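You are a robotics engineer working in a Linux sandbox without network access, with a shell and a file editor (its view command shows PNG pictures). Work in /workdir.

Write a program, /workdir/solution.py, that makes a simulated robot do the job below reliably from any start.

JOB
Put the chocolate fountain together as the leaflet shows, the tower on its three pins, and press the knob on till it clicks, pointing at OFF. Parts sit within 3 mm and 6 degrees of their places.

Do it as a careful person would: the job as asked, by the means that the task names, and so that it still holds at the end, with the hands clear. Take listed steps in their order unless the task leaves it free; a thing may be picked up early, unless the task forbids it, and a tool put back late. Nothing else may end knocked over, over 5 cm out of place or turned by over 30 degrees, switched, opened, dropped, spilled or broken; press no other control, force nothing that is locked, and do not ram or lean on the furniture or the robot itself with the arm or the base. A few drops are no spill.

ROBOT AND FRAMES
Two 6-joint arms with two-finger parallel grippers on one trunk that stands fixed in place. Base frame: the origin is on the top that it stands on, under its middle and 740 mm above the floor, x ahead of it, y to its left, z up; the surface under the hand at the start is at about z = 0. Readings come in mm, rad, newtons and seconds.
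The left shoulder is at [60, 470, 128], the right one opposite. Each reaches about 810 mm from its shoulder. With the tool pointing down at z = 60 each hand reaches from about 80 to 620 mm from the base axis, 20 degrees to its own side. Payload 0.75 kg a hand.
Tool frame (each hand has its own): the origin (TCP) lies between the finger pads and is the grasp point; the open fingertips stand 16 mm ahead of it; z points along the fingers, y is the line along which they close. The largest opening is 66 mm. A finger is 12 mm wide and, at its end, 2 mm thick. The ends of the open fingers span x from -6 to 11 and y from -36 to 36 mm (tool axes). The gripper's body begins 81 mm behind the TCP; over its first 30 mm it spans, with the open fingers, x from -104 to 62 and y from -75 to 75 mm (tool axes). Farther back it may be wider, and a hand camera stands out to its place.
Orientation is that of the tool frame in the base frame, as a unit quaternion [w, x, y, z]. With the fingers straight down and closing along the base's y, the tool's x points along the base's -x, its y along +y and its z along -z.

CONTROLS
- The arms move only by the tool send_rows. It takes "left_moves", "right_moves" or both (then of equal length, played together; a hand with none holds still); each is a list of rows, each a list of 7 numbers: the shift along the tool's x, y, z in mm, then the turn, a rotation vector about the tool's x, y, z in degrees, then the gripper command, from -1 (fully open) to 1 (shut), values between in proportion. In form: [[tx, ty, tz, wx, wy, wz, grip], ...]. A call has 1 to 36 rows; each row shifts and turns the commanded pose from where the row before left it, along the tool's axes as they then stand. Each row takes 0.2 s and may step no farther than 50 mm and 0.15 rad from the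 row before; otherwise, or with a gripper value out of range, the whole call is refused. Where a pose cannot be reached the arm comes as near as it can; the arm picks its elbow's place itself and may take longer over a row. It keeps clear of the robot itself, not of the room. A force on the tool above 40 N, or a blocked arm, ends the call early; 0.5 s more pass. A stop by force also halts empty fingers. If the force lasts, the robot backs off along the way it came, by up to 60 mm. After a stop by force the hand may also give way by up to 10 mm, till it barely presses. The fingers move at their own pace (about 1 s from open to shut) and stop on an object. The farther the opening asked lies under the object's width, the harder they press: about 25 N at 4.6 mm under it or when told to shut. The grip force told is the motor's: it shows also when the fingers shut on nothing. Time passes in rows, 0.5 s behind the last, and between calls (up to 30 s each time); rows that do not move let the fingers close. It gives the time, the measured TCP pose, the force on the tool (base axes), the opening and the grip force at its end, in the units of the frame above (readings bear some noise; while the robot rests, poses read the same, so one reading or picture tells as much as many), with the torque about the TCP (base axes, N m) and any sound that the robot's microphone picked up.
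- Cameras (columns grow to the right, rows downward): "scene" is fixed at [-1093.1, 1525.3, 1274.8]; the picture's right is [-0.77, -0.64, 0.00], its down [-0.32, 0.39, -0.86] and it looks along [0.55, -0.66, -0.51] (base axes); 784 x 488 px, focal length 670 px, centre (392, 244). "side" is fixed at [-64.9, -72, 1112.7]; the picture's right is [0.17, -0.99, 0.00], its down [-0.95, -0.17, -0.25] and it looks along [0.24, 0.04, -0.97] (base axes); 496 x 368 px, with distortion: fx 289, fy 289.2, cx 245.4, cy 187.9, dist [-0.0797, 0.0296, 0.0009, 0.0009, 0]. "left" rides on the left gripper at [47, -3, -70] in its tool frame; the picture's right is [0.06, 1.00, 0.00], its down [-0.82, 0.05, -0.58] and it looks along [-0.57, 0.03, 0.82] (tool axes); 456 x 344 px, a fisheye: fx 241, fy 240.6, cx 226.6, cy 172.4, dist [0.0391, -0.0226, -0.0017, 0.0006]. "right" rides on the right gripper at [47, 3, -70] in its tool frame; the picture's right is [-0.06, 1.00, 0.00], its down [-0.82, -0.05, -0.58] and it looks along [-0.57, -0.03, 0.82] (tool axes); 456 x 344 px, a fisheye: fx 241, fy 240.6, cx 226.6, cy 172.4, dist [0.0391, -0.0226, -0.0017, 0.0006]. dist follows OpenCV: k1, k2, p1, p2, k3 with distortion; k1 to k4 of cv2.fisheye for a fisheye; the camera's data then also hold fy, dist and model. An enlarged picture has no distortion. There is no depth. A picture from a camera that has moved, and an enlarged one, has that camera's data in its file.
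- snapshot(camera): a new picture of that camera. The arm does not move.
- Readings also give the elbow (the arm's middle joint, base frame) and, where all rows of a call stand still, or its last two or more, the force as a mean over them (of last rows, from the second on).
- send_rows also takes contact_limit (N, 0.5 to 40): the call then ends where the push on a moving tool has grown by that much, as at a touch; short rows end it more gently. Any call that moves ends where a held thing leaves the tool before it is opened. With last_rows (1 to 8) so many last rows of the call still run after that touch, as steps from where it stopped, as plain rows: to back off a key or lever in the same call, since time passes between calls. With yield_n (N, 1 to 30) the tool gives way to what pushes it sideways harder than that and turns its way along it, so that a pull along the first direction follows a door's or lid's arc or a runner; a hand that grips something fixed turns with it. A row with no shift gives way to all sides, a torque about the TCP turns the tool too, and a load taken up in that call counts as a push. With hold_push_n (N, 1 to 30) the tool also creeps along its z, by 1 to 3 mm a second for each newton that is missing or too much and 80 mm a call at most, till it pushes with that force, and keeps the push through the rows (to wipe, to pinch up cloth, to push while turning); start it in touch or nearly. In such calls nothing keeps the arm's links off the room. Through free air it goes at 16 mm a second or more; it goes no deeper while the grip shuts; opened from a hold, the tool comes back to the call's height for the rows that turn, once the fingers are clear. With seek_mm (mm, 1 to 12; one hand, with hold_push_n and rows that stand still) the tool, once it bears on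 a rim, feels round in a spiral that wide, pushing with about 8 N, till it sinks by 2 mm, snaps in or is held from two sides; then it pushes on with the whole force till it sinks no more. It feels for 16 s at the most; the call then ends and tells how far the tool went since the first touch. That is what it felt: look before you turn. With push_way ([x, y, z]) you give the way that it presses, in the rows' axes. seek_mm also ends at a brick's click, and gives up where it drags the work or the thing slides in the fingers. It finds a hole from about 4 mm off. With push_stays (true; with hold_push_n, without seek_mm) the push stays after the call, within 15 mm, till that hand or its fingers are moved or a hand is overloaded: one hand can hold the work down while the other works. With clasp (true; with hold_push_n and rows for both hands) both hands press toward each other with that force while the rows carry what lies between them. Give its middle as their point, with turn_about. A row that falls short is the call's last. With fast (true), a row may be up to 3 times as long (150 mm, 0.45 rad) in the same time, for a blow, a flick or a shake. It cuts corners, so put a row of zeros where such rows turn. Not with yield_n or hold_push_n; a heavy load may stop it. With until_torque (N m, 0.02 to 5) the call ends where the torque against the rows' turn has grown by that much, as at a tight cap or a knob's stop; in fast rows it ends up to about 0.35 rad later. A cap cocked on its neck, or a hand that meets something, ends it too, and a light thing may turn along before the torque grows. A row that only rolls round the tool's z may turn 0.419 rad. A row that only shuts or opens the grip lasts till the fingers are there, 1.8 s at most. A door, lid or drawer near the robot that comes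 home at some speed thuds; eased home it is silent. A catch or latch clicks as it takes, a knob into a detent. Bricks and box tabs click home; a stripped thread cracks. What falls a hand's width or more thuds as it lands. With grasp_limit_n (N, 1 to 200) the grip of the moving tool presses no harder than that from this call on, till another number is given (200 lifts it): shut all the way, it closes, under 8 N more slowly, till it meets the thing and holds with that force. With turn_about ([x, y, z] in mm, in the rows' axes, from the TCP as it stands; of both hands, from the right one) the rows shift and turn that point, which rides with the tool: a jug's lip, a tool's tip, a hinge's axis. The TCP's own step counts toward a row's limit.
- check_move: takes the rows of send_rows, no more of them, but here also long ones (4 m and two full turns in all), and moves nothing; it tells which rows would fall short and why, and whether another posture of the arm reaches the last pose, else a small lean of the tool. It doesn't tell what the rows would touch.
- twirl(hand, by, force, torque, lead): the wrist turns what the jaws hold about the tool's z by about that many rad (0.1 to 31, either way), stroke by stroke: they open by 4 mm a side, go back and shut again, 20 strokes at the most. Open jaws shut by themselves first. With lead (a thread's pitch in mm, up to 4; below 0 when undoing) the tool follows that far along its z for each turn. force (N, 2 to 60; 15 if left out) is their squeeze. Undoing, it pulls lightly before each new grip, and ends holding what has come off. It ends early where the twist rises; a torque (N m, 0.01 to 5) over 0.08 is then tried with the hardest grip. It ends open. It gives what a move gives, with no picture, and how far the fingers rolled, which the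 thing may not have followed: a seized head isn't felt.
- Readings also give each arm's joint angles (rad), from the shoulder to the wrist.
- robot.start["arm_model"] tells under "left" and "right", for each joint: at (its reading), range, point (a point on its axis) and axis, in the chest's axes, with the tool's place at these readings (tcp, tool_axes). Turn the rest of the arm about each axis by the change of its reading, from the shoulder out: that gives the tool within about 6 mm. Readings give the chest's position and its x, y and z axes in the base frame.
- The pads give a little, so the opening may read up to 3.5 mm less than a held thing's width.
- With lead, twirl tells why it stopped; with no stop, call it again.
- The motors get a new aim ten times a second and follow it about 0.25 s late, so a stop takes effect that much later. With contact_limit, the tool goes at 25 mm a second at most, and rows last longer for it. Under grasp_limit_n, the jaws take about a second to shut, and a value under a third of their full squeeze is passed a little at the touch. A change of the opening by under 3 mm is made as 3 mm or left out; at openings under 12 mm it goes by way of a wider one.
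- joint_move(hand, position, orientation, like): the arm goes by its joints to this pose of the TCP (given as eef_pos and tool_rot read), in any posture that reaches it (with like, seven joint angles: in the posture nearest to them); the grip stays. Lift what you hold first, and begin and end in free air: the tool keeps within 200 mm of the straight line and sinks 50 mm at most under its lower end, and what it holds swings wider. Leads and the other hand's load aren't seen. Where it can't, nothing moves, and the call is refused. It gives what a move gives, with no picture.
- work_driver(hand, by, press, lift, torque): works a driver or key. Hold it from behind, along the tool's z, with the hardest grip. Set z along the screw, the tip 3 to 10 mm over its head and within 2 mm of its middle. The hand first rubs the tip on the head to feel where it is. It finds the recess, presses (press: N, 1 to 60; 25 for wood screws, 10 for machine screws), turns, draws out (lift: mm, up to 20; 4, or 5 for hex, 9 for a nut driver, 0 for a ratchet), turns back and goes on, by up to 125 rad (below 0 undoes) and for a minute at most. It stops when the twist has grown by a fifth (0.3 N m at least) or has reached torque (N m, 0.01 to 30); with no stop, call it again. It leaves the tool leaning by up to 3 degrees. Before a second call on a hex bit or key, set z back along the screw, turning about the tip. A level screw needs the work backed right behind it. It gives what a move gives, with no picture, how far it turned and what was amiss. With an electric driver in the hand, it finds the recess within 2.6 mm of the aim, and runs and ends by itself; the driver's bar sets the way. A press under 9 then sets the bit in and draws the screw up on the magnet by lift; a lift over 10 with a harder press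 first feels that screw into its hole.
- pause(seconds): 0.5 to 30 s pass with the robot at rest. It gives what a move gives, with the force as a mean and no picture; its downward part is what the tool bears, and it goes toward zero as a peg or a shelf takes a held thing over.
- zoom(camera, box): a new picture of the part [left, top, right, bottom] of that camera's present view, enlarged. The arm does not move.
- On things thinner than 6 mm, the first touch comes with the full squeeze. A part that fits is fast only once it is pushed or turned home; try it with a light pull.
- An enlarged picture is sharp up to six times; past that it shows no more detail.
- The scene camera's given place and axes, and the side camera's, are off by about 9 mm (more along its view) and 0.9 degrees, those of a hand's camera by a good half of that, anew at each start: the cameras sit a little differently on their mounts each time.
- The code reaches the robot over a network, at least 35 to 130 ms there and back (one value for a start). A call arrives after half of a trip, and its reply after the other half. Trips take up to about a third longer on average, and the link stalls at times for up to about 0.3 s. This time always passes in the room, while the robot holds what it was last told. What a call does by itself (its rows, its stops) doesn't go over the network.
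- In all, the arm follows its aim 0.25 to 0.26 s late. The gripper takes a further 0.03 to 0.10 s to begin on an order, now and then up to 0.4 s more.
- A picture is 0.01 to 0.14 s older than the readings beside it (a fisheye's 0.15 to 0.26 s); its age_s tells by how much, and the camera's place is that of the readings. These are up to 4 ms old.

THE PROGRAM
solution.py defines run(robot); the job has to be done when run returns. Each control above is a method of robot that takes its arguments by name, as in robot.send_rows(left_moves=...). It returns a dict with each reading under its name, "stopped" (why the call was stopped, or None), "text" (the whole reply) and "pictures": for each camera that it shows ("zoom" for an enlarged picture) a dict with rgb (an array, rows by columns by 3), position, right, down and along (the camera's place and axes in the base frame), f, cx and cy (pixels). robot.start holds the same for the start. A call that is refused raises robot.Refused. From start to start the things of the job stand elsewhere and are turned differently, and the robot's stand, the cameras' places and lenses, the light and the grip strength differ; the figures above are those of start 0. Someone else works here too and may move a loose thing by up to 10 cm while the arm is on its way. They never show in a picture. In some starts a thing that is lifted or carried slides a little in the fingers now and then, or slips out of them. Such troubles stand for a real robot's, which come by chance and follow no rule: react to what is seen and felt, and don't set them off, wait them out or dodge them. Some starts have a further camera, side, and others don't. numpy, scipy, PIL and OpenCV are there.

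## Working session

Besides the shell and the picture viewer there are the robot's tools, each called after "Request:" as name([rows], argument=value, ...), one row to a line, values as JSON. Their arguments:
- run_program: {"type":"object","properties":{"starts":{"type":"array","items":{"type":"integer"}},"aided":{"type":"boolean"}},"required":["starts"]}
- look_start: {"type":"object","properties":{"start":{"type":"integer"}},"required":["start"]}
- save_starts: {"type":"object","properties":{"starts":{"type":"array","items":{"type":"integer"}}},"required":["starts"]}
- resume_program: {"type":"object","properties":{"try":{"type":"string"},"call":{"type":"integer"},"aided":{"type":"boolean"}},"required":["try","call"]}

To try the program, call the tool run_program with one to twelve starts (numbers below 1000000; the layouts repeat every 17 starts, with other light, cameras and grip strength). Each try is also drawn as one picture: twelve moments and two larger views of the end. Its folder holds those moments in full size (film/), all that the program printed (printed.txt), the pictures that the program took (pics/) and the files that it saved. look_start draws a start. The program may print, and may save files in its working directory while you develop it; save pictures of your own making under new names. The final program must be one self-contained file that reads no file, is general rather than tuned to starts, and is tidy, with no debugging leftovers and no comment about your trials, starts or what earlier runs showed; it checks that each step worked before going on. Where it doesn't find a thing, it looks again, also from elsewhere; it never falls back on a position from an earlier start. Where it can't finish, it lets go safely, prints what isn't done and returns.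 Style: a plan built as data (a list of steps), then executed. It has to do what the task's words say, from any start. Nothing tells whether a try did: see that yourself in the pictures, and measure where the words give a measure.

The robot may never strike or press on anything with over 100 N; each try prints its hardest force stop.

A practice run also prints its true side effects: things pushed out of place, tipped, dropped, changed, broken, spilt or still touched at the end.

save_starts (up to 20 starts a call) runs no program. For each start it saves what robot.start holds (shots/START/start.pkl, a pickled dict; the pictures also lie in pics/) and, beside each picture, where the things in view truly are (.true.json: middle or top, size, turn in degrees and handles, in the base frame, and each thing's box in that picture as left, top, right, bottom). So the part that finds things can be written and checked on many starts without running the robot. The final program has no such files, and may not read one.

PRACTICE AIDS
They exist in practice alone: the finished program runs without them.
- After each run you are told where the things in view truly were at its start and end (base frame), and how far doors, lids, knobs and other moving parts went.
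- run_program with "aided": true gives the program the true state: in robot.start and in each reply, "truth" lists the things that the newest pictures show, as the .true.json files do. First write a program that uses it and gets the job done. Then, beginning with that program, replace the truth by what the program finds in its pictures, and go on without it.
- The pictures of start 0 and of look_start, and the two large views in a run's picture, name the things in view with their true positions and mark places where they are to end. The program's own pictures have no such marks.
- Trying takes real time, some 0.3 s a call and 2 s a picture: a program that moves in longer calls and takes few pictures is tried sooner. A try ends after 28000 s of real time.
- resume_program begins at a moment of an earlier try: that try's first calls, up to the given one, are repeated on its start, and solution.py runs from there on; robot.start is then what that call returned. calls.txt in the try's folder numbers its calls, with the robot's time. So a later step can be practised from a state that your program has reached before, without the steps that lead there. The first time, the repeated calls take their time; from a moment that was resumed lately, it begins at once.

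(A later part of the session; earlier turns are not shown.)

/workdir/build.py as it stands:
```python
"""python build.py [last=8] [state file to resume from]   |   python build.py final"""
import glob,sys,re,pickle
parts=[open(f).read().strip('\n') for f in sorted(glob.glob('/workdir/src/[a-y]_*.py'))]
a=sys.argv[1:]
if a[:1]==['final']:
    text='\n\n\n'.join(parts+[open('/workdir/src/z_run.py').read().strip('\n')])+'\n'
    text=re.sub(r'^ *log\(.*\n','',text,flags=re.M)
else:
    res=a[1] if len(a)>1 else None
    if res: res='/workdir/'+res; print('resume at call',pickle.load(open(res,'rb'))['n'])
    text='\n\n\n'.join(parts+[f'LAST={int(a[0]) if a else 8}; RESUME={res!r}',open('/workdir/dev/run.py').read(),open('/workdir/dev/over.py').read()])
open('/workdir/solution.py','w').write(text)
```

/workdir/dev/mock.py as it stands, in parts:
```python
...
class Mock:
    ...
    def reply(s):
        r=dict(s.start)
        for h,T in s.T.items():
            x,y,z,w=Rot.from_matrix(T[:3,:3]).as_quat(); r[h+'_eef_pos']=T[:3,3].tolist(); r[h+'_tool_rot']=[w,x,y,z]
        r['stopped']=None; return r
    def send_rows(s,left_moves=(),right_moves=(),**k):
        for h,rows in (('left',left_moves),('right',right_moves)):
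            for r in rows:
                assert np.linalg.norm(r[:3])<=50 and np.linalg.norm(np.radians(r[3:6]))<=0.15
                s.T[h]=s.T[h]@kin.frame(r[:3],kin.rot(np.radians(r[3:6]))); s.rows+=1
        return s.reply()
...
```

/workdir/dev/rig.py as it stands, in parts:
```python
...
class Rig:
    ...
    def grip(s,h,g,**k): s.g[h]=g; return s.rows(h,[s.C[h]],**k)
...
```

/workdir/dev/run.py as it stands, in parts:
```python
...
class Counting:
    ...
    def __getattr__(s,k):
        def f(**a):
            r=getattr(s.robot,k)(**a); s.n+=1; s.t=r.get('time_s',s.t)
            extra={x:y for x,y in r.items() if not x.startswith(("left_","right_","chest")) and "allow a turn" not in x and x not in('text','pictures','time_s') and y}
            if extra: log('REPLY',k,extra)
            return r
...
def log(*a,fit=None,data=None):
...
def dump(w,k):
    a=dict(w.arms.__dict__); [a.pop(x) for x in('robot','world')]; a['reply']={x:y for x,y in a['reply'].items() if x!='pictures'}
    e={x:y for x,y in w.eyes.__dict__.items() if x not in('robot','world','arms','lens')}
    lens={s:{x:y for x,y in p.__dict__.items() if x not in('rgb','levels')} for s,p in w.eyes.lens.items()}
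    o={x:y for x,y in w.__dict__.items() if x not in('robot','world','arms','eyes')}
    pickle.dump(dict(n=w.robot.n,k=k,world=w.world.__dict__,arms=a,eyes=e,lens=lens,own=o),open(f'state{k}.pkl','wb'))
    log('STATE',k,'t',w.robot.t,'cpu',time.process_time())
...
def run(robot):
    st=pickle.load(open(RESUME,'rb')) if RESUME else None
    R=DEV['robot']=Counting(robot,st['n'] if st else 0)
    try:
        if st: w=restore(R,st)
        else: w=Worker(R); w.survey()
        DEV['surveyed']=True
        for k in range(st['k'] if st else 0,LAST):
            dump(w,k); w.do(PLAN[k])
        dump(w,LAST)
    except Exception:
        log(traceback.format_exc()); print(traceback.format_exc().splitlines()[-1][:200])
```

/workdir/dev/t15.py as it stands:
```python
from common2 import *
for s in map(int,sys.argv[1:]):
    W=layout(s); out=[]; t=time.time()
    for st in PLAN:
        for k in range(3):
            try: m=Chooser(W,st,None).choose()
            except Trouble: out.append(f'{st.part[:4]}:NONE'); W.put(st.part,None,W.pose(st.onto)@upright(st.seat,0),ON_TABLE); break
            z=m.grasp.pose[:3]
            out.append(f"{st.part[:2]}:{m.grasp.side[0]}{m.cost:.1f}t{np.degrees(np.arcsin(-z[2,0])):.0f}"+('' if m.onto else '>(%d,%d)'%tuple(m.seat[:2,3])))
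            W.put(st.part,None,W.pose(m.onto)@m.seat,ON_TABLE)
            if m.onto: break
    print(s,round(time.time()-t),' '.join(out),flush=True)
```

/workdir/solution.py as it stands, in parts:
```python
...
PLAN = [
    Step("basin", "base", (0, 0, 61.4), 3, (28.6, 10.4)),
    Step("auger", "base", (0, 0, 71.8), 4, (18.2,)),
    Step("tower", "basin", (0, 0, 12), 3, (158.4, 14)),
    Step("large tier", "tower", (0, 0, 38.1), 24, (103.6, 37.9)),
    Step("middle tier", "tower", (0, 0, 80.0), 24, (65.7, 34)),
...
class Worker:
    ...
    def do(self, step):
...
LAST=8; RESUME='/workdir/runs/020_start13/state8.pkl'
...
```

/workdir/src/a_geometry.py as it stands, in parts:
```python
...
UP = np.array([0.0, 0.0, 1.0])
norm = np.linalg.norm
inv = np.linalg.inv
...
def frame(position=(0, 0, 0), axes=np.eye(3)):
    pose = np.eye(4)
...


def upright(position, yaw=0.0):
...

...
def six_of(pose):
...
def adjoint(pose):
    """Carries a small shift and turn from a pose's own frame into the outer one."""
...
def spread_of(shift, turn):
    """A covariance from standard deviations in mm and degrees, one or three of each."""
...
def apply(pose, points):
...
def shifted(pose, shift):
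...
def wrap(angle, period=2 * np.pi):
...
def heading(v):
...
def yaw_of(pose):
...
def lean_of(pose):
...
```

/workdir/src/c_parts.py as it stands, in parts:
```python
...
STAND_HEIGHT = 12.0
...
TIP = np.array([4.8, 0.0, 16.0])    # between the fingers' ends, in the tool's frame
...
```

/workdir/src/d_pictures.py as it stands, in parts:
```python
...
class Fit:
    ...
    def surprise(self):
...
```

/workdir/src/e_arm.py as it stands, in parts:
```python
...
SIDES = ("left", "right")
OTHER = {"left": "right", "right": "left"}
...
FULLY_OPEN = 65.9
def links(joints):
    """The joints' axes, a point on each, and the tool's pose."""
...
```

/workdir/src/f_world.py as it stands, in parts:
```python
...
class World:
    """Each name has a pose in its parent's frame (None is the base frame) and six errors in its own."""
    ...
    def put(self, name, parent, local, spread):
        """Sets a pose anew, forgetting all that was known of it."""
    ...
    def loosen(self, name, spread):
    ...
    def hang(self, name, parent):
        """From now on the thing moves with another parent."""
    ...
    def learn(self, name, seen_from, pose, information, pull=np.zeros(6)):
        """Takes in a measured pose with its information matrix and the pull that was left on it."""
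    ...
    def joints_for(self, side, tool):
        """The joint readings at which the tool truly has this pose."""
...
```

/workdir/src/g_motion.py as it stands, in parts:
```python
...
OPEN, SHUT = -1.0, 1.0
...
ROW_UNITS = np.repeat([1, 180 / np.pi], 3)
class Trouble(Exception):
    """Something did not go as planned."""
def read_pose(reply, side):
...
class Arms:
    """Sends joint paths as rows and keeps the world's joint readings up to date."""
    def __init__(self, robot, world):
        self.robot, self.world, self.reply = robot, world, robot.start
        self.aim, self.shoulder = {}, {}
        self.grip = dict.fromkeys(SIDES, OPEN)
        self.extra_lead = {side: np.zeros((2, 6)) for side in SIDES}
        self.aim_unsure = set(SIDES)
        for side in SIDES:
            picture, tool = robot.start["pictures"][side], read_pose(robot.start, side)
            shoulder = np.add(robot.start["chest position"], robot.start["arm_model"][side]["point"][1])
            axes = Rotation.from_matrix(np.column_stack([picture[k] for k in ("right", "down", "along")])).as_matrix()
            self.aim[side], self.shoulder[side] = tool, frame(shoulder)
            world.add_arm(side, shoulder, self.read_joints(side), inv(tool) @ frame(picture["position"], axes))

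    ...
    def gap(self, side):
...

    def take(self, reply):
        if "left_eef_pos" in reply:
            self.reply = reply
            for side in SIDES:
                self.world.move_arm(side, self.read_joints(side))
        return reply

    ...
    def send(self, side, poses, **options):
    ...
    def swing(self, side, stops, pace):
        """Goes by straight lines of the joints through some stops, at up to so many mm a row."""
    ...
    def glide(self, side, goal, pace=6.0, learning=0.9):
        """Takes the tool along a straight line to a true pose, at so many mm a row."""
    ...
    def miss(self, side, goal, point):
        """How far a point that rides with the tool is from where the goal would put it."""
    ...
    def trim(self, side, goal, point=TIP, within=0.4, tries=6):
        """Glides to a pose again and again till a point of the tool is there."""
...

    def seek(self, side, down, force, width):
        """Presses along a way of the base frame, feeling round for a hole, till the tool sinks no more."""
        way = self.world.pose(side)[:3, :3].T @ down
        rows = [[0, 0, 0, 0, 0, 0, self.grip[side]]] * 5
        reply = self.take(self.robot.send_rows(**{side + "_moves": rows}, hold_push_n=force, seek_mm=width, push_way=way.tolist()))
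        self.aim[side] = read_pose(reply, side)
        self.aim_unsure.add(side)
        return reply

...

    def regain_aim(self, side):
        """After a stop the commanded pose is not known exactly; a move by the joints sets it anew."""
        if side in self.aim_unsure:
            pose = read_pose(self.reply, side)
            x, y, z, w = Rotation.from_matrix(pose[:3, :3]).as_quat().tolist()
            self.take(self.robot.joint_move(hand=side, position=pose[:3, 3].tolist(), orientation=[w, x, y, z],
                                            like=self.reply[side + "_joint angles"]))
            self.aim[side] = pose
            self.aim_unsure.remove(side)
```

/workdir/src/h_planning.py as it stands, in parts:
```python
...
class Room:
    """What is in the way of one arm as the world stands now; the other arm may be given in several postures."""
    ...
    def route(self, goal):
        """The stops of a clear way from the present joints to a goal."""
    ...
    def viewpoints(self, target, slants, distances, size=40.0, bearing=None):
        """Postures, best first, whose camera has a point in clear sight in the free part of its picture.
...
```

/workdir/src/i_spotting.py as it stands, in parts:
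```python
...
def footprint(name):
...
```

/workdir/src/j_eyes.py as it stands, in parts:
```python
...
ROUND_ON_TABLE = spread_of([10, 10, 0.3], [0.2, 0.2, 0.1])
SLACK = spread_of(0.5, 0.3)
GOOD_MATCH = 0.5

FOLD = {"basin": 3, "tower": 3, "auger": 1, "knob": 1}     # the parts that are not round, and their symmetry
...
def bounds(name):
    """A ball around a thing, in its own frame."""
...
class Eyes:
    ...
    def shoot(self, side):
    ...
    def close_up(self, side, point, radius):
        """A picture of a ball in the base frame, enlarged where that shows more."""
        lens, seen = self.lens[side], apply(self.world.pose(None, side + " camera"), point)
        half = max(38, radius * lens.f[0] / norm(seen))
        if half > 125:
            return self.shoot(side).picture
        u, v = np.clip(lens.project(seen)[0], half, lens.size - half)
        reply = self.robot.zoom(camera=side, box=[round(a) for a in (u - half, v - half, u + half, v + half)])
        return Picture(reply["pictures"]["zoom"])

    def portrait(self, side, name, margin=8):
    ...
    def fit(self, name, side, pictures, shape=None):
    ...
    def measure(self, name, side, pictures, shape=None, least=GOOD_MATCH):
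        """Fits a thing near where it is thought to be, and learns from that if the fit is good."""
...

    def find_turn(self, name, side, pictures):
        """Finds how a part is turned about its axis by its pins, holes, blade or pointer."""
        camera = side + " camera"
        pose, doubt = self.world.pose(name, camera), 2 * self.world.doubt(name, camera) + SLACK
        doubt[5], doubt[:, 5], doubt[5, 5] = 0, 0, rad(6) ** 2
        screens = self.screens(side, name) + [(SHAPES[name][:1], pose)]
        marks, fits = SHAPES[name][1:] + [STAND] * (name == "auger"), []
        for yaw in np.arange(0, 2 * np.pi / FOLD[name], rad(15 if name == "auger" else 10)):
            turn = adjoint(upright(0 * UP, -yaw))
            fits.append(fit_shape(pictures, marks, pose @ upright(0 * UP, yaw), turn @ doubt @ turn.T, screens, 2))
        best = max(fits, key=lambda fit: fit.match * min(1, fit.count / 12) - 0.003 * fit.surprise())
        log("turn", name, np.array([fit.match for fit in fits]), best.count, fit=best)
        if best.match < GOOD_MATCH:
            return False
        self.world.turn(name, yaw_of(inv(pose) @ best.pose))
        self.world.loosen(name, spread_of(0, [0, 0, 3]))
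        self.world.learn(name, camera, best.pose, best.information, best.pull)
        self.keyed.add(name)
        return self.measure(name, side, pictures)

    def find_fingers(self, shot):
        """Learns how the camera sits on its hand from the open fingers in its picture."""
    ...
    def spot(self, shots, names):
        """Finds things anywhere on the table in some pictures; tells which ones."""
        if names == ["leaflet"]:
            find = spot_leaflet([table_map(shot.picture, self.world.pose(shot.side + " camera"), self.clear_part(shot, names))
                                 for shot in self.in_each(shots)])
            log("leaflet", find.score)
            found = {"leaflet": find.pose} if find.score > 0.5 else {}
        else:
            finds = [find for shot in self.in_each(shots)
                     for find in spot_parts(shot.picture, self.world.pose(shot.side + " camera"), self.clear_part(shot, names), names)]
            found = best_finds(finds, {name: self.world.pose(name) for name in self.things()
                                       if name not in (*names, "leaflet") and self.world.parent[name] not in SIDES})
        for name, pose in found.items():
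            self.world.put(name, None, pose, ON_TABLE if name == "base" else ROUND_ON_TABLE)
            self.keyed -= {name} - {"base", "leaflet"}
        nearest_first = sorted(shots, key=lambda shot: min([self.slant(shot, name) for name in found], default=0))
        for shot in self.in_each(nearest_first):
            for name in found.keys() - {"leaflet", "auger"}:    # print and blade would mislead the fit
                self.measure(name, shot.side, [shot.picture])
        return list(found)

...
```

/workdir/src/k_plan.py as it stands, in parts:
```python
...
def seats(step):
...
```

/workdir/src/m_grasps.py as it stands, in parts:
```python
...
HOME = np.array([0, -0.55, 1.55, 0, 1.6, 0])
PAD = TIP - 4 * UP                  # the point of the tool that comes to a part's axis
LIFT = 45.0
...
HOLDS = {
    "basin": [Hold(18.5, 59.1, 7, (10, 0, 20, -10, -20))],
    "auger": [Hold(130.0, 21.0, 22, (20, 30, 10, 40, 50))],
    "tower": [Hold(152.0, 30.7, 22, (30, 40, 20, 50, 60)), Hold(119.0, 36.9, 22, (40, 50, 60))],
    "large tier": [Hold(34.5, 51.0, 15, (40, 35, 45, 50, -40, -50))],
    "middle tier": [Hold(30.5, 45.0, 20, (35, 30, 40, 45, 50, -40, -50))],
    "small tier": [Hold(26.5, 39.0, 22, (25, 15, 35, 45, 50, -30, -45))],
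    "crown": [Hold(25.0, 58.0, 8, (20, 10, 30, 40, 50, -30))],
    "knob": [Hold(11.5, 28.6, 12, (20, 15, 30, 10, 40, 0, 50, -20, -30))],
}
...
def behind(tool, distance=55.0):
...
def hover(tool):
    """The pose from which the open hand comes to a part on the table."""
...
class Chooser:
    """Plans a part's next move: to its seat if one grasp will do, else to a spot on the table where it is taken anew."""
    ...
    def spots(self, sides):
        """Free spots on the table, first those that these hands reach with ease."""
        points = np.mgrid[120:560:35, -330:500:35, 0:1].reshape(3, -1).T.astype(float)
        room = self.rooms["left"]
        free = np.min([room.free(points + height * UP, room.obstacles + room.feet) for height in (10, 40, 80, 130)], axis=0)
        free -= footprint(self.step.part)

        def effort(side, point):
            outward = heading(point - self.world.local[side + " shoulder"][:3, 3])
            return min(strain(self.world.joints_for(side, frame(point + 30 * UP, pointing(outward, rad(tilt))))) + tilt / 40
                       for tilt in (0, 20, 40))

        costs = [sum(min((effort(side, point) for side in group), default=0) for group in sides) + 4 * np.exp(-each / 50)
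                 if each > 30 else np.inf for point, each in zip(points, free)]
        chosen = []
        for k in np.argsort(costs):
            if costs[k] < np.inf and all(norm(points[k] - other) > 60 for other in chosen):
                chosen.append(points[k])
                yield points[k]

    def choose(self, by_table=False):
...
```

```bash
cd /workdir && sed -i 's/"knob": \[Hold(11.5, 28.6, 12, (20, 15, 30, 10, 40, 0, 50, -20, -30))\]/"knob": [Hold(11.5, 28.6, 12, (25, 35, -15, 20, -25, -10, 45, -5))]/' src/m_grasps.py
cat > src/n_worker.py <<'E'
# ----------------------------------------------------------------------------------------------
# Doing the job
# ----------------------------------------------------------------------------------------------

SURVEY = {"right": [(260, -90), (400, -130), (260, -320), (100, -200)], "left": [(380, 150), (480, 330), (280, 420), (150, 220)]}
SURVEY_ORDER = [["base"], ["basin", "tower"], ["large tier", "middle tier", "small tier", "crown", "knob", "auger"], ["leaflet"]]
VIEWS = {"auger": ((55, 45, 65), (240, 280)), "tower": ((35, 45, 25), (260, 300)), "base": ((35, 45, 25), (300, 340)),
         "flat": ((25, 35, 15, 45), (230, 270)), "seated": ((60, 50, 70, 40), (240, 280, 330, 390)),
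         "table": ((20, 10, 30, 40, 50), (430, 380, 480))}     # slants in degrees, and distances
IN_HAND = spread_of([0.8, 0.8, 0.8], [1.0, 1.0, 1.5])
LET_GO = spread_of(1.5, 1.5)
SEATED = spread_of([0.7, 0.7, 0.3], [0.4, 0.4, 60])
ROUNDS = 8


class Worker:
    def __init__(self, robot):
        self.robot, self.world = robot, World()
        self.arms = Arms(robot, self.world)
        self.eyes = Eyes(robot, self.world, self.arms)
        self.unsure = {"base", *FOLD}       # the parts that need a close look before they are used
        self.grasp = None                   # that of the hand which is at a part or holds it
        self.tries_with_grasp = 0

    # Going and looking

    def room(self, side, **options):
        return Room(self.world, side, self.arms.gap(side), **options)

    def go(self, side, joints, pace=35):
        self.arms.regain_aim(side)
        if np.abs(joints - self.world.joints[side]).max() > 0.03:
            self.arms.swing(side, self.room(side).route(joints), pace)

    def free_hands(self, point):
        """The empty hands, the nearer to a point first."""
        free = [side for side in SIDES if side not in (self.world.parent.get(name) for name in HOLDS)]
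        return sorted(free, key=lambda side: norm(self.world.pose(side + " shoulder")[:2, 3] - point[:2]))

    def look_down(self, side, point):
        """A picture of the table around a point, in a list that is empty if there is no place to take it from."""
        self.go(OTHER[side], HOME if self.world.surveyed else self.world.joints[OTHER[side]])
        for joints in islice(self.room(side).viewpoints(np.array([*point[:2], 0.0]), *VIEWS["table"], 260), 1):
            self.go(side, joints)
            return [self.eyes.shoot(side)]
        return []

    def survey(self):
        shots = []
        for side in SIDES:
            self.arms.regain_aim(side)
        for side, points in SURVEY.items():
            own = [shot for point in points for shot in self.look_down(side, point)]
            self.eyes.find_fingers(self.eyes.shoot(side))
            self.go(side, HOME)
            shots += own
        missing = [name for names in SURVEY_ORDER for name in set(names) - set(self.eyes.spot(shots, names))]
        log("missing", missing)
        for name in missing:
            self.search(name, [])
        self.world.surveyed = True

    def examine(self, name):
        """Takes close looks at a part where it is thought to be; tells whether it is there."""
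        middle, radius = bounds(name)
        target = apply(self.world.pose(name), middle)
        kind = "seated" if self.world.parent[name] else name if name in VIEWS else "flat"
        bearing, looks = None, 0
        for side in self.free_hands(target) * 2:
            view = next(self.room(side, other_postures=[HOME]).viewpoints(target, *VIEWS[kind], radius + 25, bearing), None)
            if view is not None and looks < 2:
                self.go(OTHER[side], HOME)
                self.go(side, view)
                bearing, looks = heading(target - self.world.pose(side + " camera")[:3, 3]), looks + 1
                if self.eyes.recognise(name, side):
                    self.unsure.discard(name)
                    return True
        return False

    def search(self, name, first_places):
        """Looks all over the table for a part."""
        places = [(side, place) for place in first_places for side in self.free_hands(place)]
        places += [(side, point) for side in self.free_hands(UP) for point in SURVEY[side] + FAR_PLACES[side]]
        for side, point in places:
            if self.eyes.spot(self.look_down(side, point), [name]) and (name == "leaflet" or self.examine(name)):
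                return
        raise Trouble(f"the {name} is not to be found")

    def find(self, name):
        if name in self.unsure and not self.examine(name):
            self.search(name, [self.world.pose(name)[:3, 3]])

    def off_seat(self, step):
        """A part's shift (mm) and turn (degrees) from the nearest of its seats."""
        pose = inv(frame(step.seat)) @ self.world.pose(step.part, step.onto)
        turn = 0 if step.turns == ANY else wrap(yaw_of(pose), 2 * np.pi / step.turns)
        return pose[:3, 3], np.degrees(np.hypot(lean_of(pose), turn))

    def seated(self, step):
        shift, turn = self.off_seat(step)
        clicked = self.arms.clicked or not step.clicks
        return self.world.parent[step.part] == step.onto and norm(shift) < 2.8 and turn < 5 and clicked

    # Taking a part

    def sight(self, name, side):
        if not self.eyes.measure(name, side, [self.eyes.portrait(side, name)]):
            self.unsure.add(name)
            raise Trouble(f"the {name} is not where it was")

    def take(self, step, grasp):
        name, side = step.part, grasp.side

        def tool():
            return self.world.pose(name) @ grasp.pose

        self.go(OTHER[side], HOME)
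        self.go(side, self.world.joints_for(side, hover(tool())))
        self.arms.open_to(side, grasp.opening)
        self.sight(name, side)
        self.grasp, self.tries_with_grasp = grasp, 0
        self.arms.glide(side, shifted(behind(tool(), 22), 6 * UP))
        self.sight(name, side)
        self.arms.glide(side, tool(), 4)
        self.arms.trim(side, tool(), PAD, 0.7, 3)
        self.sight(name, side)
        self.arms.trim(side, tool(), PAD, 1.2, 2)
        self.arms.set_grip(side, SHUT)
        log("gap", name, self.arms.gap(side), grasp.width)
        if not self.gripping():
            self.unsure.add(name)
            raise Trouble(f"the fingers missed the {name}")
        rise = self.way_up(step)
        self.world.hang(name, side)
        self.world.loosen(name, IN_HAND)
        self.arms.glide(side, shifted(self.world.pose(side), rise * UP), 5)
        self.eyes.track(name, side, self.eyes.portrait(side, name))

    def gripping(self):
        return -4.5 < self.arms.gap(self.grasp.side) - self.grasp.width < 2

    def way_up(self, step):
        """How far a part has to rise to be free."""
        shift = self.off_seat(step)[0]
        return max(step.height - shift[2], 5) if norm(shift[:2]) < 30 else np.clip(LIFT - self.world.pose(step.part)[2, 3] + 15, 5, LIFT)

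    # Setting it down

    def set_down(self, step, move):
        name, side, other = step.part, move.grasp.side, OTHER[move.grasp.side]
        height, gates = (step.height, step.gates) if move.onto else (LIFT, ())

        def tool_at(height):
            return self.world.pose(move.onto) @ shifted(move.seat, height * UP) @ inv(self.world.local[name])

        def over_seat():
            return (inv(move.seat) @ self.world.pose(name, move.onto))[2, 3]

        def look():
            seen = self.eyes.watch(name, move.onto, [side] + [other] * (view is not None))
            log("look", seen, six_of(inv(move.seat) @ self.world.pose(name, move.onto)) * ROW_UNITS, self.arms.gap(side))
            return seen

        def pass_gate(gate):
            self.arms.glide(side, tool_at(gate + 4))
            look()
            self.arms.trim(side, tool_at(gate + 3), self.world.local[name][:3, 3], 0.5, 4)
            self.arms.glide(side, tool_at(gate - 5), 2, 0)
            look()
            if over_seat() > gate - 2:
                self.arms.seek(side, 6, 3)
                look()
            return over_seat() < gate - 2

        self.tries_with_grasp += 1
        if norm(self.arms.miss(side, tool_at(height), PAD)) > 20:
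            self.go(other, HOME)
            self.go(side, self.world.joints_for(side, tool_at(height)), 25)
        view = self.post_watcher(other, step, [self.world.joints_for(side, tool_at(h)) for h in (height, 0)]) if gates else None
        if not look() and move.onto:
            self.unsure.add(move.onto)
            raise Trouble(f"the {name} and the {move.onto} are not seen together")
        for gate in gates:
            if over_seat() > gate - 2 and not any(pass_gate(gate) for _ in range(2)):
                raise Trouble(f"the {name} does not go down")
        self.arms.glide(side, tool_at(-1), 4, 0)
        look()
        if over_seat() > 1.5 or step.clicks and move.onto:
            self.press(side, step.clicks and move.onto)
            look()
        if over_seat() > 2.5:
            raise Trouble(f"the {name} does not go home")
        self.let_go(name, move.onto)
        if not look():
            self.unsure.add(name)

    def post_watcher(self, side, step, working_postures):
        """Brings the free hand's camera to where it sees the seat from the side."""
        target = apply(self.world.pose(step.onto), np.add(step.seat, (step.gates[-1] + 10) * UP))
        bearing = heading(links(working_postures[-1])[2][:3, 2])
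        view = next(self.room(side, other_postures=working_postures).viewpoints(target, *VIEWS["seated"], 100, bearing), None)
        if view is not None:
            self.go(side, view)
        return view

    def press(self, side, till_click):
        for force in (8, 13, 17, 20, 22) if till_click else (5,):
            if not (till_click and self.arms.clicked):
                self.arms.push(side, force)
        if till_click and not self.arms.clicked:
            raise Trouble("the knob does not click")

    def let_go(self, name, onto):
        side = self.grasp.side
        self.arms.regain_aim(side)
        self.world.hang(name, onto)
        self.world.loosen(name, LET_GO)
        self.leave(behind if onto else hover)

    def leave(self, away):
        side = self.grasp.side
        self.arms.open_to(side, self.grasp.opening)
        self.grasp = None
        self.arms.glide(side, away(self.world.pose(side)))

    # Steps, and trouble on the way

    def back_off(self, step):
        """Brings the working hand clear after trouble. A part that it still holds stays in it."""
        if self.grasp is None:
            return
        name, side = step.part, self.grasp.side
        self.arms.take(self.robot.pause(seconds=1))
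        self.arms.regain_aim(side)
        if self.world.parent[name] != side:
            self.unsure.add(name)
            self.leave(hover)
        elif self.gripping():
            self.arms.glide(side, shifted(self.world.pose(side), self.way_up(step) * UP), 4)
        else:
            log("LOST", name, self.world.pose(name)[:3, 3], self.arms.gap(side))
            shift = self.off_seat(step)[0]
            onto, place = (step.onto, step.seat) if norm(shift[:2]) < 15 else (None, self.world.pose(name)[:3, 3] * [1, 1, 0])
            self.world.put(name, onto, upright(place), spread_of([8, 8, 4], [4, 4, 0.1]))
            self.eyes.keyed.discard(name)
            self.unsure.add(name)
            self.leave(hover)

    def advance(self, step):
        """One move of a part toward its seat; tells whether it was there already."""
        name = step.part
        self.find(step.onto)
        self.find(name)
        if self.seated(step):
            self.world.learn(name, step.onto, upright(step.seat, yaw_of(self.world.local[name])), inv(SEATED))
            return True
        move = Chooser(self.world, step, self.grasp).choose(by_table=bool(self.grasp) and self.tries_with_grasp > 1)
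        log("move", name, move.grasp.side, move.cost, move.onto, move.seat[:3, 3], (self.world.pose(name) @ move.grasp.pose)[:3, 2])
        if self.grasp is None:
            self.take(step, move.grasp)
        self.set_down(step, move)
        return False

    def carry_out(self, step):
        for _ in range(ROUNDS):
            try:
                if self.advance(step):
                    return
            except Trouble as trouble:
                print(f"{step.part}: {trouble}")
                log("TROUBLE", trouble)
                self.back_off(step)
        raise Trouble(f"the {step.part} does not come to its place")


FAR_PLACES = {"right": [(520, -250), (400, -500), (100, -520), (-50, -200)], "left": [(600, 200), (600, 520), (350, 620), (20, 200)]}
E
python - <<'E'
import re
def sub(f,a,b):
    s=open(f).read(); assert a in s,(f,a); open(f,'w').write(s.replace(a,b))
f='/workdir/src/g_motion.py'
s=open(f).read()
i=s.index('    def seek('); j=s.index('    def regain_aim')
s=s[:i]+'''    def push(self, side, force, **options):
        """Presses straight down for a moment."""
        rows = [[0, 0, 0, 0, 0, 0, self.grip[side]]] * 8
        way = self.world.pose(side)[:3, :3].T @ -UP
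        self.take(self.robot.send_rows(**{side + "_moves": rows}, hold_push_n=force, push_way=way.tolist(), **options))
        self.aim[side] = read_pose(self.reply, side)
        self.aim_unsure.add(side)

    def seek(self, side, force, width):
        """Presses down, feeling round for a hole, till the tool sinks no more."""
        self.push(side, force, seek_mm=width)

    def set_grip(self, side, grip):
        self.grip[side] = grip
        self.send(side, [self.aim[side]] * 3)

    def open_to(self, side, gap):
        self.set_grip(side, float(1 - 2 * gap / FULLY_OPEN))

'''+s[j:]
s=s.replace('''        self.aim_unsure = set(SIDES)
''','''        self.aim_unsure = set(SIDES)
        self.clicked = False
''').replace('''    def take(self, reply):
''','''    def take(self, reply):
        self.clicked |= "snap" in str(reply.get("heard"))
''')
open(f,'w').write(s)
f='/workdir/src/j_eyes.py'
sub(f,"half = max(38, radius * lens.f[0] / norm(seen))","half = max(38, max(radius, 40) * lens.f[0] / norm(seen))")
sub(f,'''    def find_turn(self''','''    def track(self, name, side, picture):
        """Measures a held part, which may have slid or swung between the pads."""
        self.world.loosen(name, spread_of(0.2, 0.3))
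        calm, spread = self.fit(name, side, [picture]), self.world.spread.copy()
        to_part = adjoint(inv(self.world.local[name]) @ frame(TIP))
        self.world.loosen(name, to_part @ SLIDE @ to_part.T)
        slid = self.fit(name, side, [picture])
        if slid.match < calm.match + 0.04 and calm.surprise() < 6:
            self.world.spread = spread
        else:
            log("SLID", name, calm.match, slid.match, calm.surprise(), six_of(inv(slid.guess) @ slid.pose) * ROW_UNITS)
        return self.measure(name, side, [picture])

    def watch(self, name, onto, sides):
        """Looks at a part and at what it goes onto, first with the working hand; tells whether both were seen."""
        seen, wanted = set(), {name, onto} - {None}
        for side in sides:
            middle, radius = bounds(name)
            own = side == sides[0]
            picture = self.shoot(side).picture if own else self.close_up(side, apply(self.world.pose(name), middle / 2), radius + 15)
            for each in (name, onto) if own else (onto, name):
                if each and (self.track(each, side, picture) if self.world.parent[each] == side else self.measure(each, side, [picture])):
                    seen.add(each)
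        return seen == wanted

    def recognise(self, name, side):
        """Measures a part in a close picture, with its turn if it is not round."""
        pictures = [self.portrait(side, name, 15)]
        if name not in FOLD or name in self.keyed:
            return self.measure(name, side, pictures)
        return (name == "auger" or self.measure(name, side, pictures)) and self.find_turn(name, side, pictures)

    def find_turn(self''')
sub(f,"GOOD_MATCH = 0.5\n","SLIDE = spread_of([3, 0.3, 3], [1.5, 6, 1.5])     # in the tool's axes\nGOOD_MATCH = 0.5\n")
sub(f,'''            self.keyed -= {name} - {"base", "leaflet"}
''','''            self.keyed -= {name} - {"base", "leaflet"}
            if name == "auger":
                self.world.put("stand", None, shifted(pose, -STAND_HEIGHT * UP), ROUND_ON_TABLE)
''')
sub(f,'''        if names == ["leaflet"]:''','''        if names == ["leaflet"] and shots:''')
f='/workdir/dev/run.py'
sub(f,"dump(w,k); w.do(PLAN[k])","dump(w,k); w.carry_out(PLAN[k]); log('RESULT',PLAN[k].part,*w.off_seat(PLAN[k]))")
sub(f,"        dump(w,LAST)\n","        dump(w,LAST)\n        for side in SIDES: w.go(side,HOME)\n")
sub(f,"o={x:y for x,y in w.__dict__.items() if x not in('robot','world','arms','eyes')}","o={x:y for x,y in w.__dict__.items() if x not in('robot','world','arms','eyes')}; o['grasp']=None")
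sub(f,'''and x not in('text','pictures','time_s') and y}''','''and x not in('text','pictures','time_s','stops so far') and not x.startswith('stopped in') and y}''')
E
python build.py; cd dev;  python t15.py 0 1 8 10 13 15
```

```text
0 4 ba:l0.8t10 au:l0.1t20 to:l0.8t30 la:l1.8t40 mi:l1.1t35 sm:r2.1t45 cr:r2.4t50 kn:l4.1t25
1 6 ba:l1.0t10 au:l0.1t20 to:l0.5t30 la:l1.9t40 mi:l2.1t30 sm:r2.8t50 cr:r2.3t50 kn:l13.3t25>(470,475) kn:l4.8t-10
8 7 ba:l1.1t10 au:l0.3t20 to:l1.2t40 la:r1.4t40 mi:r0.9t35 sm:r2.2t25 cr:r1.2t30 kn:l12.8t25>(505,475) kn:l4.8t-10
10 4 ba:l1.1t0 au:l0.1t20 to:l0.5t30 la:l1.9t40 mi:l0.9t35 sm:r2.9t50 cr:r2.4t50 kn:l5.5t-10
13 4 ba:l0.9t10 au:l0.1t20 to:l0.7t30 la:l1.5t40 mi:l0.9t35 sm:l2.3t45 cr:l2.2t50 kn:l3.2t-15
15 6 ba:l1.0t10 au:l0.1t20 to:l0.7t30 la:l2.1t40 mi:l1.1t35 sm:l2.1t45 cr:l2.1t30 kn:r12.9t25>(365,-260) kn:r5.2t35
```

```bash
cd /workdir && python - <<'E'
f='/workdir/src/m_grasps.py'
s=open(f).read()
s=s.replace('''+ 4 * np.exp(-each / 50)
                 if each > 30''','''+ 4 * np.exp(-each / 50)
                 + 0.003 * norm(point - start) if each > 30''').replace('''        free -= footprint(self.step.part)
''','''        free -= footprint(self.step.part)
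        start = self.world.pose(self.step.part)[:3, 3]
''')
open(f,'w').write(s)
E
python build.py
```

```text
(no output)
```

Request:
run_program(starts=[204,206,212])

```text
start 204: the program ran to its end; ended at 808 s after 383 calls; force stops 0; side effects: none; picture: runs/022_start204/film.png
truly, at the start (base frame, mm): fountain basin middle [373.0, 396.0, 17.0], turned -70.0 degrees; fountain auger middle [445.0, 225.0, 92.0], turned -90.0 degrees; fountain tower middle [553.0, 165.0, 83.0], turned 122.0 degrees; large fountain tier middle [159.0, -112.0, 19.0], turned -93.0 degrees; middle fountain tier middle [405.0, -104.0, 17.0], turned -99.0 degrees; small fountain tier middle [326.0, -229.0, 15.0], turned 85.0 degrees; fountain crown middle [73.0, -240.0, 14.0], turned -112.0 degrees; fountain knob middle [188.0, 212.0, 9.0], turned -153.0 degrees; fountain base middle [323.0, 100.0, 45.0], turned -90.0 degrees; auger stand middle [445.0, 225.0, 13.0], turned -90.0 degrees; leaflet middle [606.0, -175.0, 133.0], turned -86.0 degrees
truly, at the end (base frame, mm): fountain basin middle [359.0, 100.0, 79.0], turned -90.0 degrees; fountain auger middle [360.0, 100.0, 152.0], turned -90.0 degrees; fountain tower middle [360.0, 99.0, 157.0], turned 151.0 degrees; large fountain tier middle [360.0, 99.0, 131.0], turned -43.0 degrees; middle fountain tier middle [360.0, 100.0, 171.0], turned -143.0 degrees; small fountain tier middle [359.0, 99.0, 207.0], turned 35.0 degrees; fountain crown middle [359.0, 100.0, 242.0], turned 149.0 degrees; fountain knob middle [248.0, 100.0, 39.0], turned -90.0 degrees
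middle tier: the middle tier is not where it was

start 206: the program ran to its end; ended at 708 s after 353 calls; force stops 0; side effects: none; picture: runs/022_start206/film.png
truly, at the start (base frame, mm): fountain basin middle [280.0, 441.0, 17.0], turned 172.0 degrees; fountain auger middle [553.0, 274.0, 92.0], turned -115.0 degrees; fountain tower middle [459.0, 413.0, 83.0], turned 47.0 degrees; large fountain tier middle [313.0, -31.0, 19.0], turned -77.0 degrees; middle fountain tier middle [569.0, 140.0, 17.0], turned 106.0 degrees; small fountain tier middle [460.0, -11.0, 15.0], turned 57.0 degrees; fountain crown middle [452.0, -204.0, 14.0], turned 49.0 degrees; fountain knob middle [186.0, 228.0, 9.0], turned -91.0 degrees; fountain base middle [373.0, 150.0, 45.0], turned -90.0 degrees; auger stand middle [553.0, 274.0, 13.0], turned -115.0 degrees; leaflet middle [658.0, -216.0, 133.0], turned -86.0 degrees
truly, at the end (base frame, mm): fountain basin middle [411.0, 149.0, 79.0], turned 151.0 degrees; fountain auger middle [410.0, 149.0, 152.0], turned -89.0 degrees; fountain tower middle [411.0, 149.0, 157.0], turned 32.0 degrees; large fountain tier middle [411.0, 149.0, 131.0], turned -46.0 degrees; middle fountain tier middle [411.0, 149.0, 171.0], turned 157.0 degrees; small fountain tier middle [411.0, 150.0, 207.0], turned 49.0 degrees; fountain crown middle [410.0, 150.0, 242.0], turned 62.0 degrees; fountain knob middle [298.0, 148.0, 39.0], turned -94.0 degrees
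crown: the crown is not where it was

start 212: the program ran to its end; ended at 878 s after 418 calls; force stops 0; side effects: none; picture: runs/022_start212/film.png
truly, at the start (base frame, mm): fountain basin middle [297.0, 272.0, 17.0], turned -6.0 degrees; fountain auger middle [454.0, 179.0, 92.0], turned -90.0 degrees; fountain tower middle [584.0, 180.0, 83.0], turned -122.0 degrees; large fountain tier middle [246.0, -159.0, 19.0], turned -12.0 degrees; middle fountain tier middle [395.0, -212.0, 17.0], turned -98.0 degrees; small fountain tier middle [136.0, -335.0, 15.0], turned 138.0 degrees; fountain crown middle [451.0, -333.0, 14.0], turned -25.0 degrees; fountain knob middle [108.0, 145.0, 9.0], turned -96.0 degrees; fountain base middle [323.0, 0.0, 45.0], turned -90.0 degrees; auger stand middle [454.0, 179.0, 13.0], turned -90.0 degrees; leaflet middle [622.0, -271.0, 133.0], turned -94.0 degrees
truly, at the end (base frame, mm): fountain basin middle [360.0, 0.0, 79.0], turned 30.0 degrees; fountain auger middle [360.0, 0.0, 152.0], turned -90.0 degrees; fountain tower middle [361.0, 0.0, 157.0], turned 150.0 degrees; large fountain tier middle [361.0, 0.0, 131.0], turned -43.0 degrees; middle fountain tier middle [361.0, 0.0, 171.0], turned -118.0 degrees; small fountain tier middle [360.0, 0.0, 207.0], turned 7.0 degrees; fountain crown middle [360.0, 0.0, 242.0], turned -26.0 degrees; fountain knob middle [248.0, 0.0, 39.0], turned -91.0 degrees
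knob: no clear way for the left arm
knob: no clear way for the left arm
knob: no clear way for the left arm
```

```bash
cd /workdir; cat > dev/s.sh <<'E'
#!/bin/bash
# summary of notable log lines: dev/s.sh RUN
for d in /workdir/runs/$1*; do echo "== $(basename $d)"; grep -E "TROUBLE|LOST|SLID|False|REPLY|Error|missing \[.+\]|RESULT ${R:-knob}" $d/log.txt | sed -e 's/; the commanded pose is now the measured one//' -e 's/REPLY send_rows//' -e "s/'stopped': 'stopped in row//" -e "s/the [a-z]* tool went since the first touch/went/" -e 's/it sank and bears again, or is held from two sides/sank/' | awk '/STATE/{s=1} {print}' | grep -v "^[0-9]\{1,2\} measure" | cut -c1-${W:-130}; done
E
chmod +x dev/s.sh; dev/s.sh 022
```

```text
== 022_start204
95  {'went': [0.1, -0.5, -1.2]}
96 SLID auger 0.47 0.70 2.20 [-4.96  6.14  0.67  2.97  2.42 -0.02]
104 measure base left False 0.62 8 0.10 [ 0.28  0.37 -0.05  0.01 -0.    0.01] #64
123 measure basin left False 0.00 0 0.00 [-0.  0. -0.  0.  0. -0.] #75
126 measure basin left False 0.00 0 0.00 [ 0. -0.  0. -0. -0.  0.] #79
133 measure basin left False 0.00 0 0.00 [ 0.  0.  0. -0. -0.  0.] #83
143 SLID tower 0.66 0.76 1.28 [ 3.39  2.24 -0.09  0.85 -1.31  0.01]
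146 SLID tower 0.70 0.79 1.29 [ 3.56  1.18 -0.17  0.44 -1.39  0.01]
170 measure tower left False 0.00 0 0.00 [ 0.  0. -0. -0. -0. -0.] #111
173 measure tower left False 0.00 0 0.00 [ 0. -0.  0. -0.  0.  0.] #115
177 measure tower left False 0.56 19 0.00 [ 0.03 -0.01 -0.01 -0.01 -0.01  0.  ] #119
199 measure middle tier left False 0.21 330 2.20 [ 0.88 -0.65  0.39 -0.05  0.04  0.01] #139
199 TROUBLE the middle tier is not where it was
206 measure middle tier right False 0.11 392 6.50 [ 3.46  0.76  1.33  0.1  -0.3  -0.04] #140
210 measure middle tier left False 0.18 371 18.40 [ 1.   -5.29  2.3  -0.58  0.15 -0.06] #141
232 measure tower right False 0.00 0 0.00 [ 0. -0. -0. -0. -0.  0.] #149
235 measure tower right False 0.72 8 0.20 [-0.25  0.01 -0.38 -0.01 -0.03 -0.  ] #153
242 measure tower right False 0.57 9 0.00 [-0.1  -0.01 -0.14 -0.   -0.01 -0.  ] #157
277 measure tower right False 0.85 7 0.00 [-0.14 -0.09 -0.07  0.01 -0.01 -0.  ] #181
280 measure tower right False 0.00 0 0.00 [ 0. -0.  0. -0. -0.  0.] #185
287 measure tower right False 0.00 0 0.00 [ 0.  0.  0. -0. -0.  0.] #189
309 SLID crown 0.62 0.72 0.05 [ 1.26  0.08  0.61 -0.34 -1.4   0.02]
313 measure tower right False 0.80 19 0.10 [-0.18 -0.21  0.01  0.03 -0.03 -0.01] #205
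316 measure tower right False 0.00 0 0.00 [ 0.  0.  0. -0. -0.  0.] #209
317 measure tower left False 0.47 28 0.60 [ 0.33  0.13 -0.39 -0.02  0.08  0.  ] #210
317 look False [-0.61  0.44  5.62 -0.37 -1.01 -0.08] 55.50
323 measure tower right False 0.00 0 0.00 [ 0.  0.  0. -0.  0. -0.] #213
324 measure tower left False 0.46 29 4.40 [-0.74 -0.41  1.18  0.14 -0.19 -0.  ] #214
324 look False [ 0.93  0.36  4.82  0.11 -0.38 -0.05] 55.50
326 measure tower right False 0.00 0 0.00 [ 0.  0.  0.  0. -0.  0.] #217
327 measure tower left False 0.00 0 0.00 [-0.  0.  0.  0. -0. -0.] #218
327 look False [-0.78 -0.35  0.05  0.01 -0.07  0.12] 55.50
330 measure tower right False 0.00 0 0.00 [ 0.  0. -0.  0. -0.  0.] #221
331 measure tower left False 0.00 0 0.00 [-0. -0.  0. -0.  0.  0.] #222
331 look False [-1.07 -0.29  0.04  0.01 -0.02  0.11] 65.70
336 measure knob left False 0.48 168 1.30 [ 0.77  0.5   0.21 -0.49 -0.01  0.01] #225
359 SLID knob 0.74 0.78 0.32 [-1.03  0.66  0.67 -0.62  1.34  0.09]
373  {'heard': 'snap'}
374 SLID knob 0.61 0.76 3.12 [-0.91  0.49  0.14  2.2   3.09 -0.04]
380 RESULT knob [-0.49  0.1   0.37] 1.71
== 022_start206
116 measure basin left False 0.00 0 0.00 [-0. -0.  0.  0. -0.  0.] #71
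119 measure basin left False 0.00 0 0.00 [-0.  0. -0.  0.  0.  0.] #75
126 measure basin left False 0.00 0 0.00 [ 0. -0.  0. -0. -0.  0.] #79
136 SLID tower 0.74 0.81 1.37 [-2.37  1.16 -0.19  0.49  0.97  0.  ]
155 measure tower left False 0.00 0 0.00 [ 0.  0.  0.  0.  0. -0.] #103
158 measure tower left False 0.72 7 0.00 [ 0.02  0.12 -0.15 -0.03  0.   -0.  ] #107
201 measure tower left False 0.00 0 0.00 [ 0. -0.  0. -0. -0. -0.] #135
204 measure tower left False 0.00 0 0.00 [ 0. -0. -0.  0. -0. -0.] #139
208 measure tower left False 0.51 18 0.10 [ 0.04 -0.04  0.16  0.02  0.04  0.  ] #143
238 measure tower left False 0.00 0 0.00 [ 0.  0.  0.  0. -0.  0.] #167
241 measure tower left False 0.54 13 0.10 [-0.16  0.09 -0.19 -0.03 -0.05  0.  ] #171
246 measure tower left False 0.70 17 0.50 [-0.24  0.05 -0.33 -0.01 -0.13  0.  ] #175
247 measure tower right False 0.56 17 0.00 [-0.   -0.06 -0.06  0.02  0.   -0.  ] #176
247 look False [ 0.23  0.19 26.67  0.11  0.09  0.14] 37.80
260 measure crown right False 0.10 438 14.70 [ 2.74  0.33  1.44 -0.16  0.1  -0.04] #187
260 TROUBLE the crown is not where it was
265 measure crown right False 0.11 393 21.50 [-1.04  5.25  2.71  0.39 -0.11  0.06] #188
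267 measure crown right False 0.10 379 5.60 [-3.47 -1.1  -1.05 -0.1   0.33 -0.06] #189
292 measure tower left False 0.00 0 0.00 [-0.  0.  0.  0.  0. -0.] #201
297 measure tower left False 0.00 0 0.00 [-0.  0.  0. -0. -0.  0.] #205
298 measure tower right False 0.48 26 0.60 [ 0.01 -0.21 -0.41  0.1   0.02 -0.  ] #206
298 look False [-0.7   0.5   6.15  0.28  0.15 -0.05] 56.30
300 measure tower left False 0.00 0 0.00 [ 0.  0.  0.  0. -0.  0.] #209
301 measure tower right False 0.00 0 0.00 [ 0.  0.  0.  0. -0.  0.] #210
301 look False [-0.49 -0.4   0.4  -0.01 -0.02 -0.14] 56.30
304 measure tower left False 0.00 0 0.00 [ 0.  0.  0. -0.  0. -0.] #213
305 measure tower right False 0.00 0 0.00 [-0. -0.  0. -0.  0. -0.] #214
305 look False [-0.63 -0.4  -0.08  0.11  0.13 -0.14] 66.10
321 SLID knob 0.57 0.61 1.61 [-0.85 -0.65 -3.31  1.55 -4.13 -1.8 ]
324 SLID knob 0.69 0.75 0.44 [ 0.33  0.12  1.54 -0.5   3.06 -0.76]
333 SLID knob 0.61 0.79 0.70 [-0.88  0.1   2.35 -2.54  7.97  0.15]
335  { 8 (left hand): sank', 'went': [-0.1, 0.4, -7.1]}
336 SLID knob 0.74 0.79 1.04 [-0.82 -0.03  1.6  -1.14  2.68 -0.11]
343  {'heard': 'snap'}
344 SLID knob 0.77 0.85 0.93 [-0.52  0.04  1.79 -0.51  0.9  -1.14]
350 RESULT knob [ 0.34 -0.75  0.05] 4.89
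== 022_start212
97  {'went': [0.0, -0.4, -2.1]}
98 SLID auger 0.46 0.72 1.14 [-4.72  8.38  1.65  4.05  2.33 -0.31]
101 measure base left False 0.65 7 0.20 [-0.43 -0.11  0.03 -0.01 -0.02 -0.  ] #64
106 measure base left False 0.68 12 0.10 [-0.41 -0.05 -0.02 -0.   -0.   -0.  ] #68
125 measure basin left False 0.00 0 0.00 [-0.  0.  0.  0. -0. -0.] #79
128 measure basin left False 0.00 0 0.00 [ 0. -0.  0. -0. -0.  0.] #83
135 measure basin left False 0.00 0 0.00 [-0.  0.  0.  0.  0.  0.] #87
172 measure tower right False 0.00 0 0.00 [ 0.  0. -0.  0. -0. -0.] #111
175 measure tower right False 0.68 18 0.20 [-0.36  0.07  0.06  0.02 -0.09  0.01] #115
215 measure tower right False 0.00 0 0.00 [ 0.  0.  0.  0. -0. -0.] #143
218 measure tower right False 0.72 16 1.70 [-0.39  0.64  0.92 -0.15 -0.06  0.  ] #147
225 measure tower right False 0.75 16 0.00 [-0.04  0.07  0.08 -0.02 -0.    0.  ] #151
259 measure tower right False 0.00 0 0.00 [-0. -0.  0.  0. -0. -0.] #175
262 measure tower right False 0.77 14 1.20 [-0.09  0.59  0.76 -0.15  0.01  0.  ] #179
263 measure tower left False 0.81 17 0.20 [-0.03  0.15 -0.26 -0.06 -0.01  0.  ] #180
263 look False [ 0.41 -0.39 32.24  0.1  -0.29  0.09] 37.80
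292 measure tower right False 0.74 14 0.20 [-0.37 -0.18 -0.14  0.04 -0.05  0.  ] #199
295 measure tower right False 0.33 12 0.10 [ 0.1   0.12  0.15 -0.04  0.04 -0.  ] #203
296 measure tower left False 0.71 11 0.30 [ 0.11  0.22  0.01 -0.11  0.08  0.01] #204
296 look False [ 0.98  0.45  8.94 -0.84  0.43 -0.35] 54.60
299 measure tower right False 0.30 12 0.20 [-0.22  0.2   0.23 -0.04 -0.04  0.  ] #207
300 measure tower left False 0.70 17 0.10 [-0.07  0.16 -0.02 -0.06  0.    0.  ] #208
300 look False [ 0.2  -0.16  7.82 -0.1   0.12  0.04] 54.60
302 measure tower right False 0.00 0 0.00 [ 0. -0.  0.  0.  0. -0.] #211
303 measure tower left False 0.00 0 10.00 [ 0.78 -0.89  1.77  0.21  0.3   0.28] #212
303 look False [-0.36 -0.5   0.07  0.05 -0.01  0.13] 54.60
306 measure tower right False 0.00 0 0.00 [ 0. -0.  0. -0.  0.  0.] #215
307 measure tower left False 0.00 0 0.00 [ 0.  0.  0. -0. -0. -0.] #216
307 look False [-0.03 -0.74 -0.08 -0.98 -0.93  0.12] 65.80
343 TROUBLE no clear way for the left arm
345 TROUBLE no clear way for the left arm
365 SLID knob 0.51 0.65 1.00 [-0.59 -0.22  0.65  1.26  4.9  -1.25]
365 TROUBLE no clear way for the left arm
402 measure knob right False 0.49 105 0.80 [-0.1   0.59 -0.09 -0.26  0.03  0.04] #259
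404 SLID knob 0.72 0.79 0.70 [-0.54  0.22  0.75  1.07  4.6  -0.53]
408  {'heard': 'snap'}
415 RESULT knob [0.03 0.14 0.37] 2.48
```

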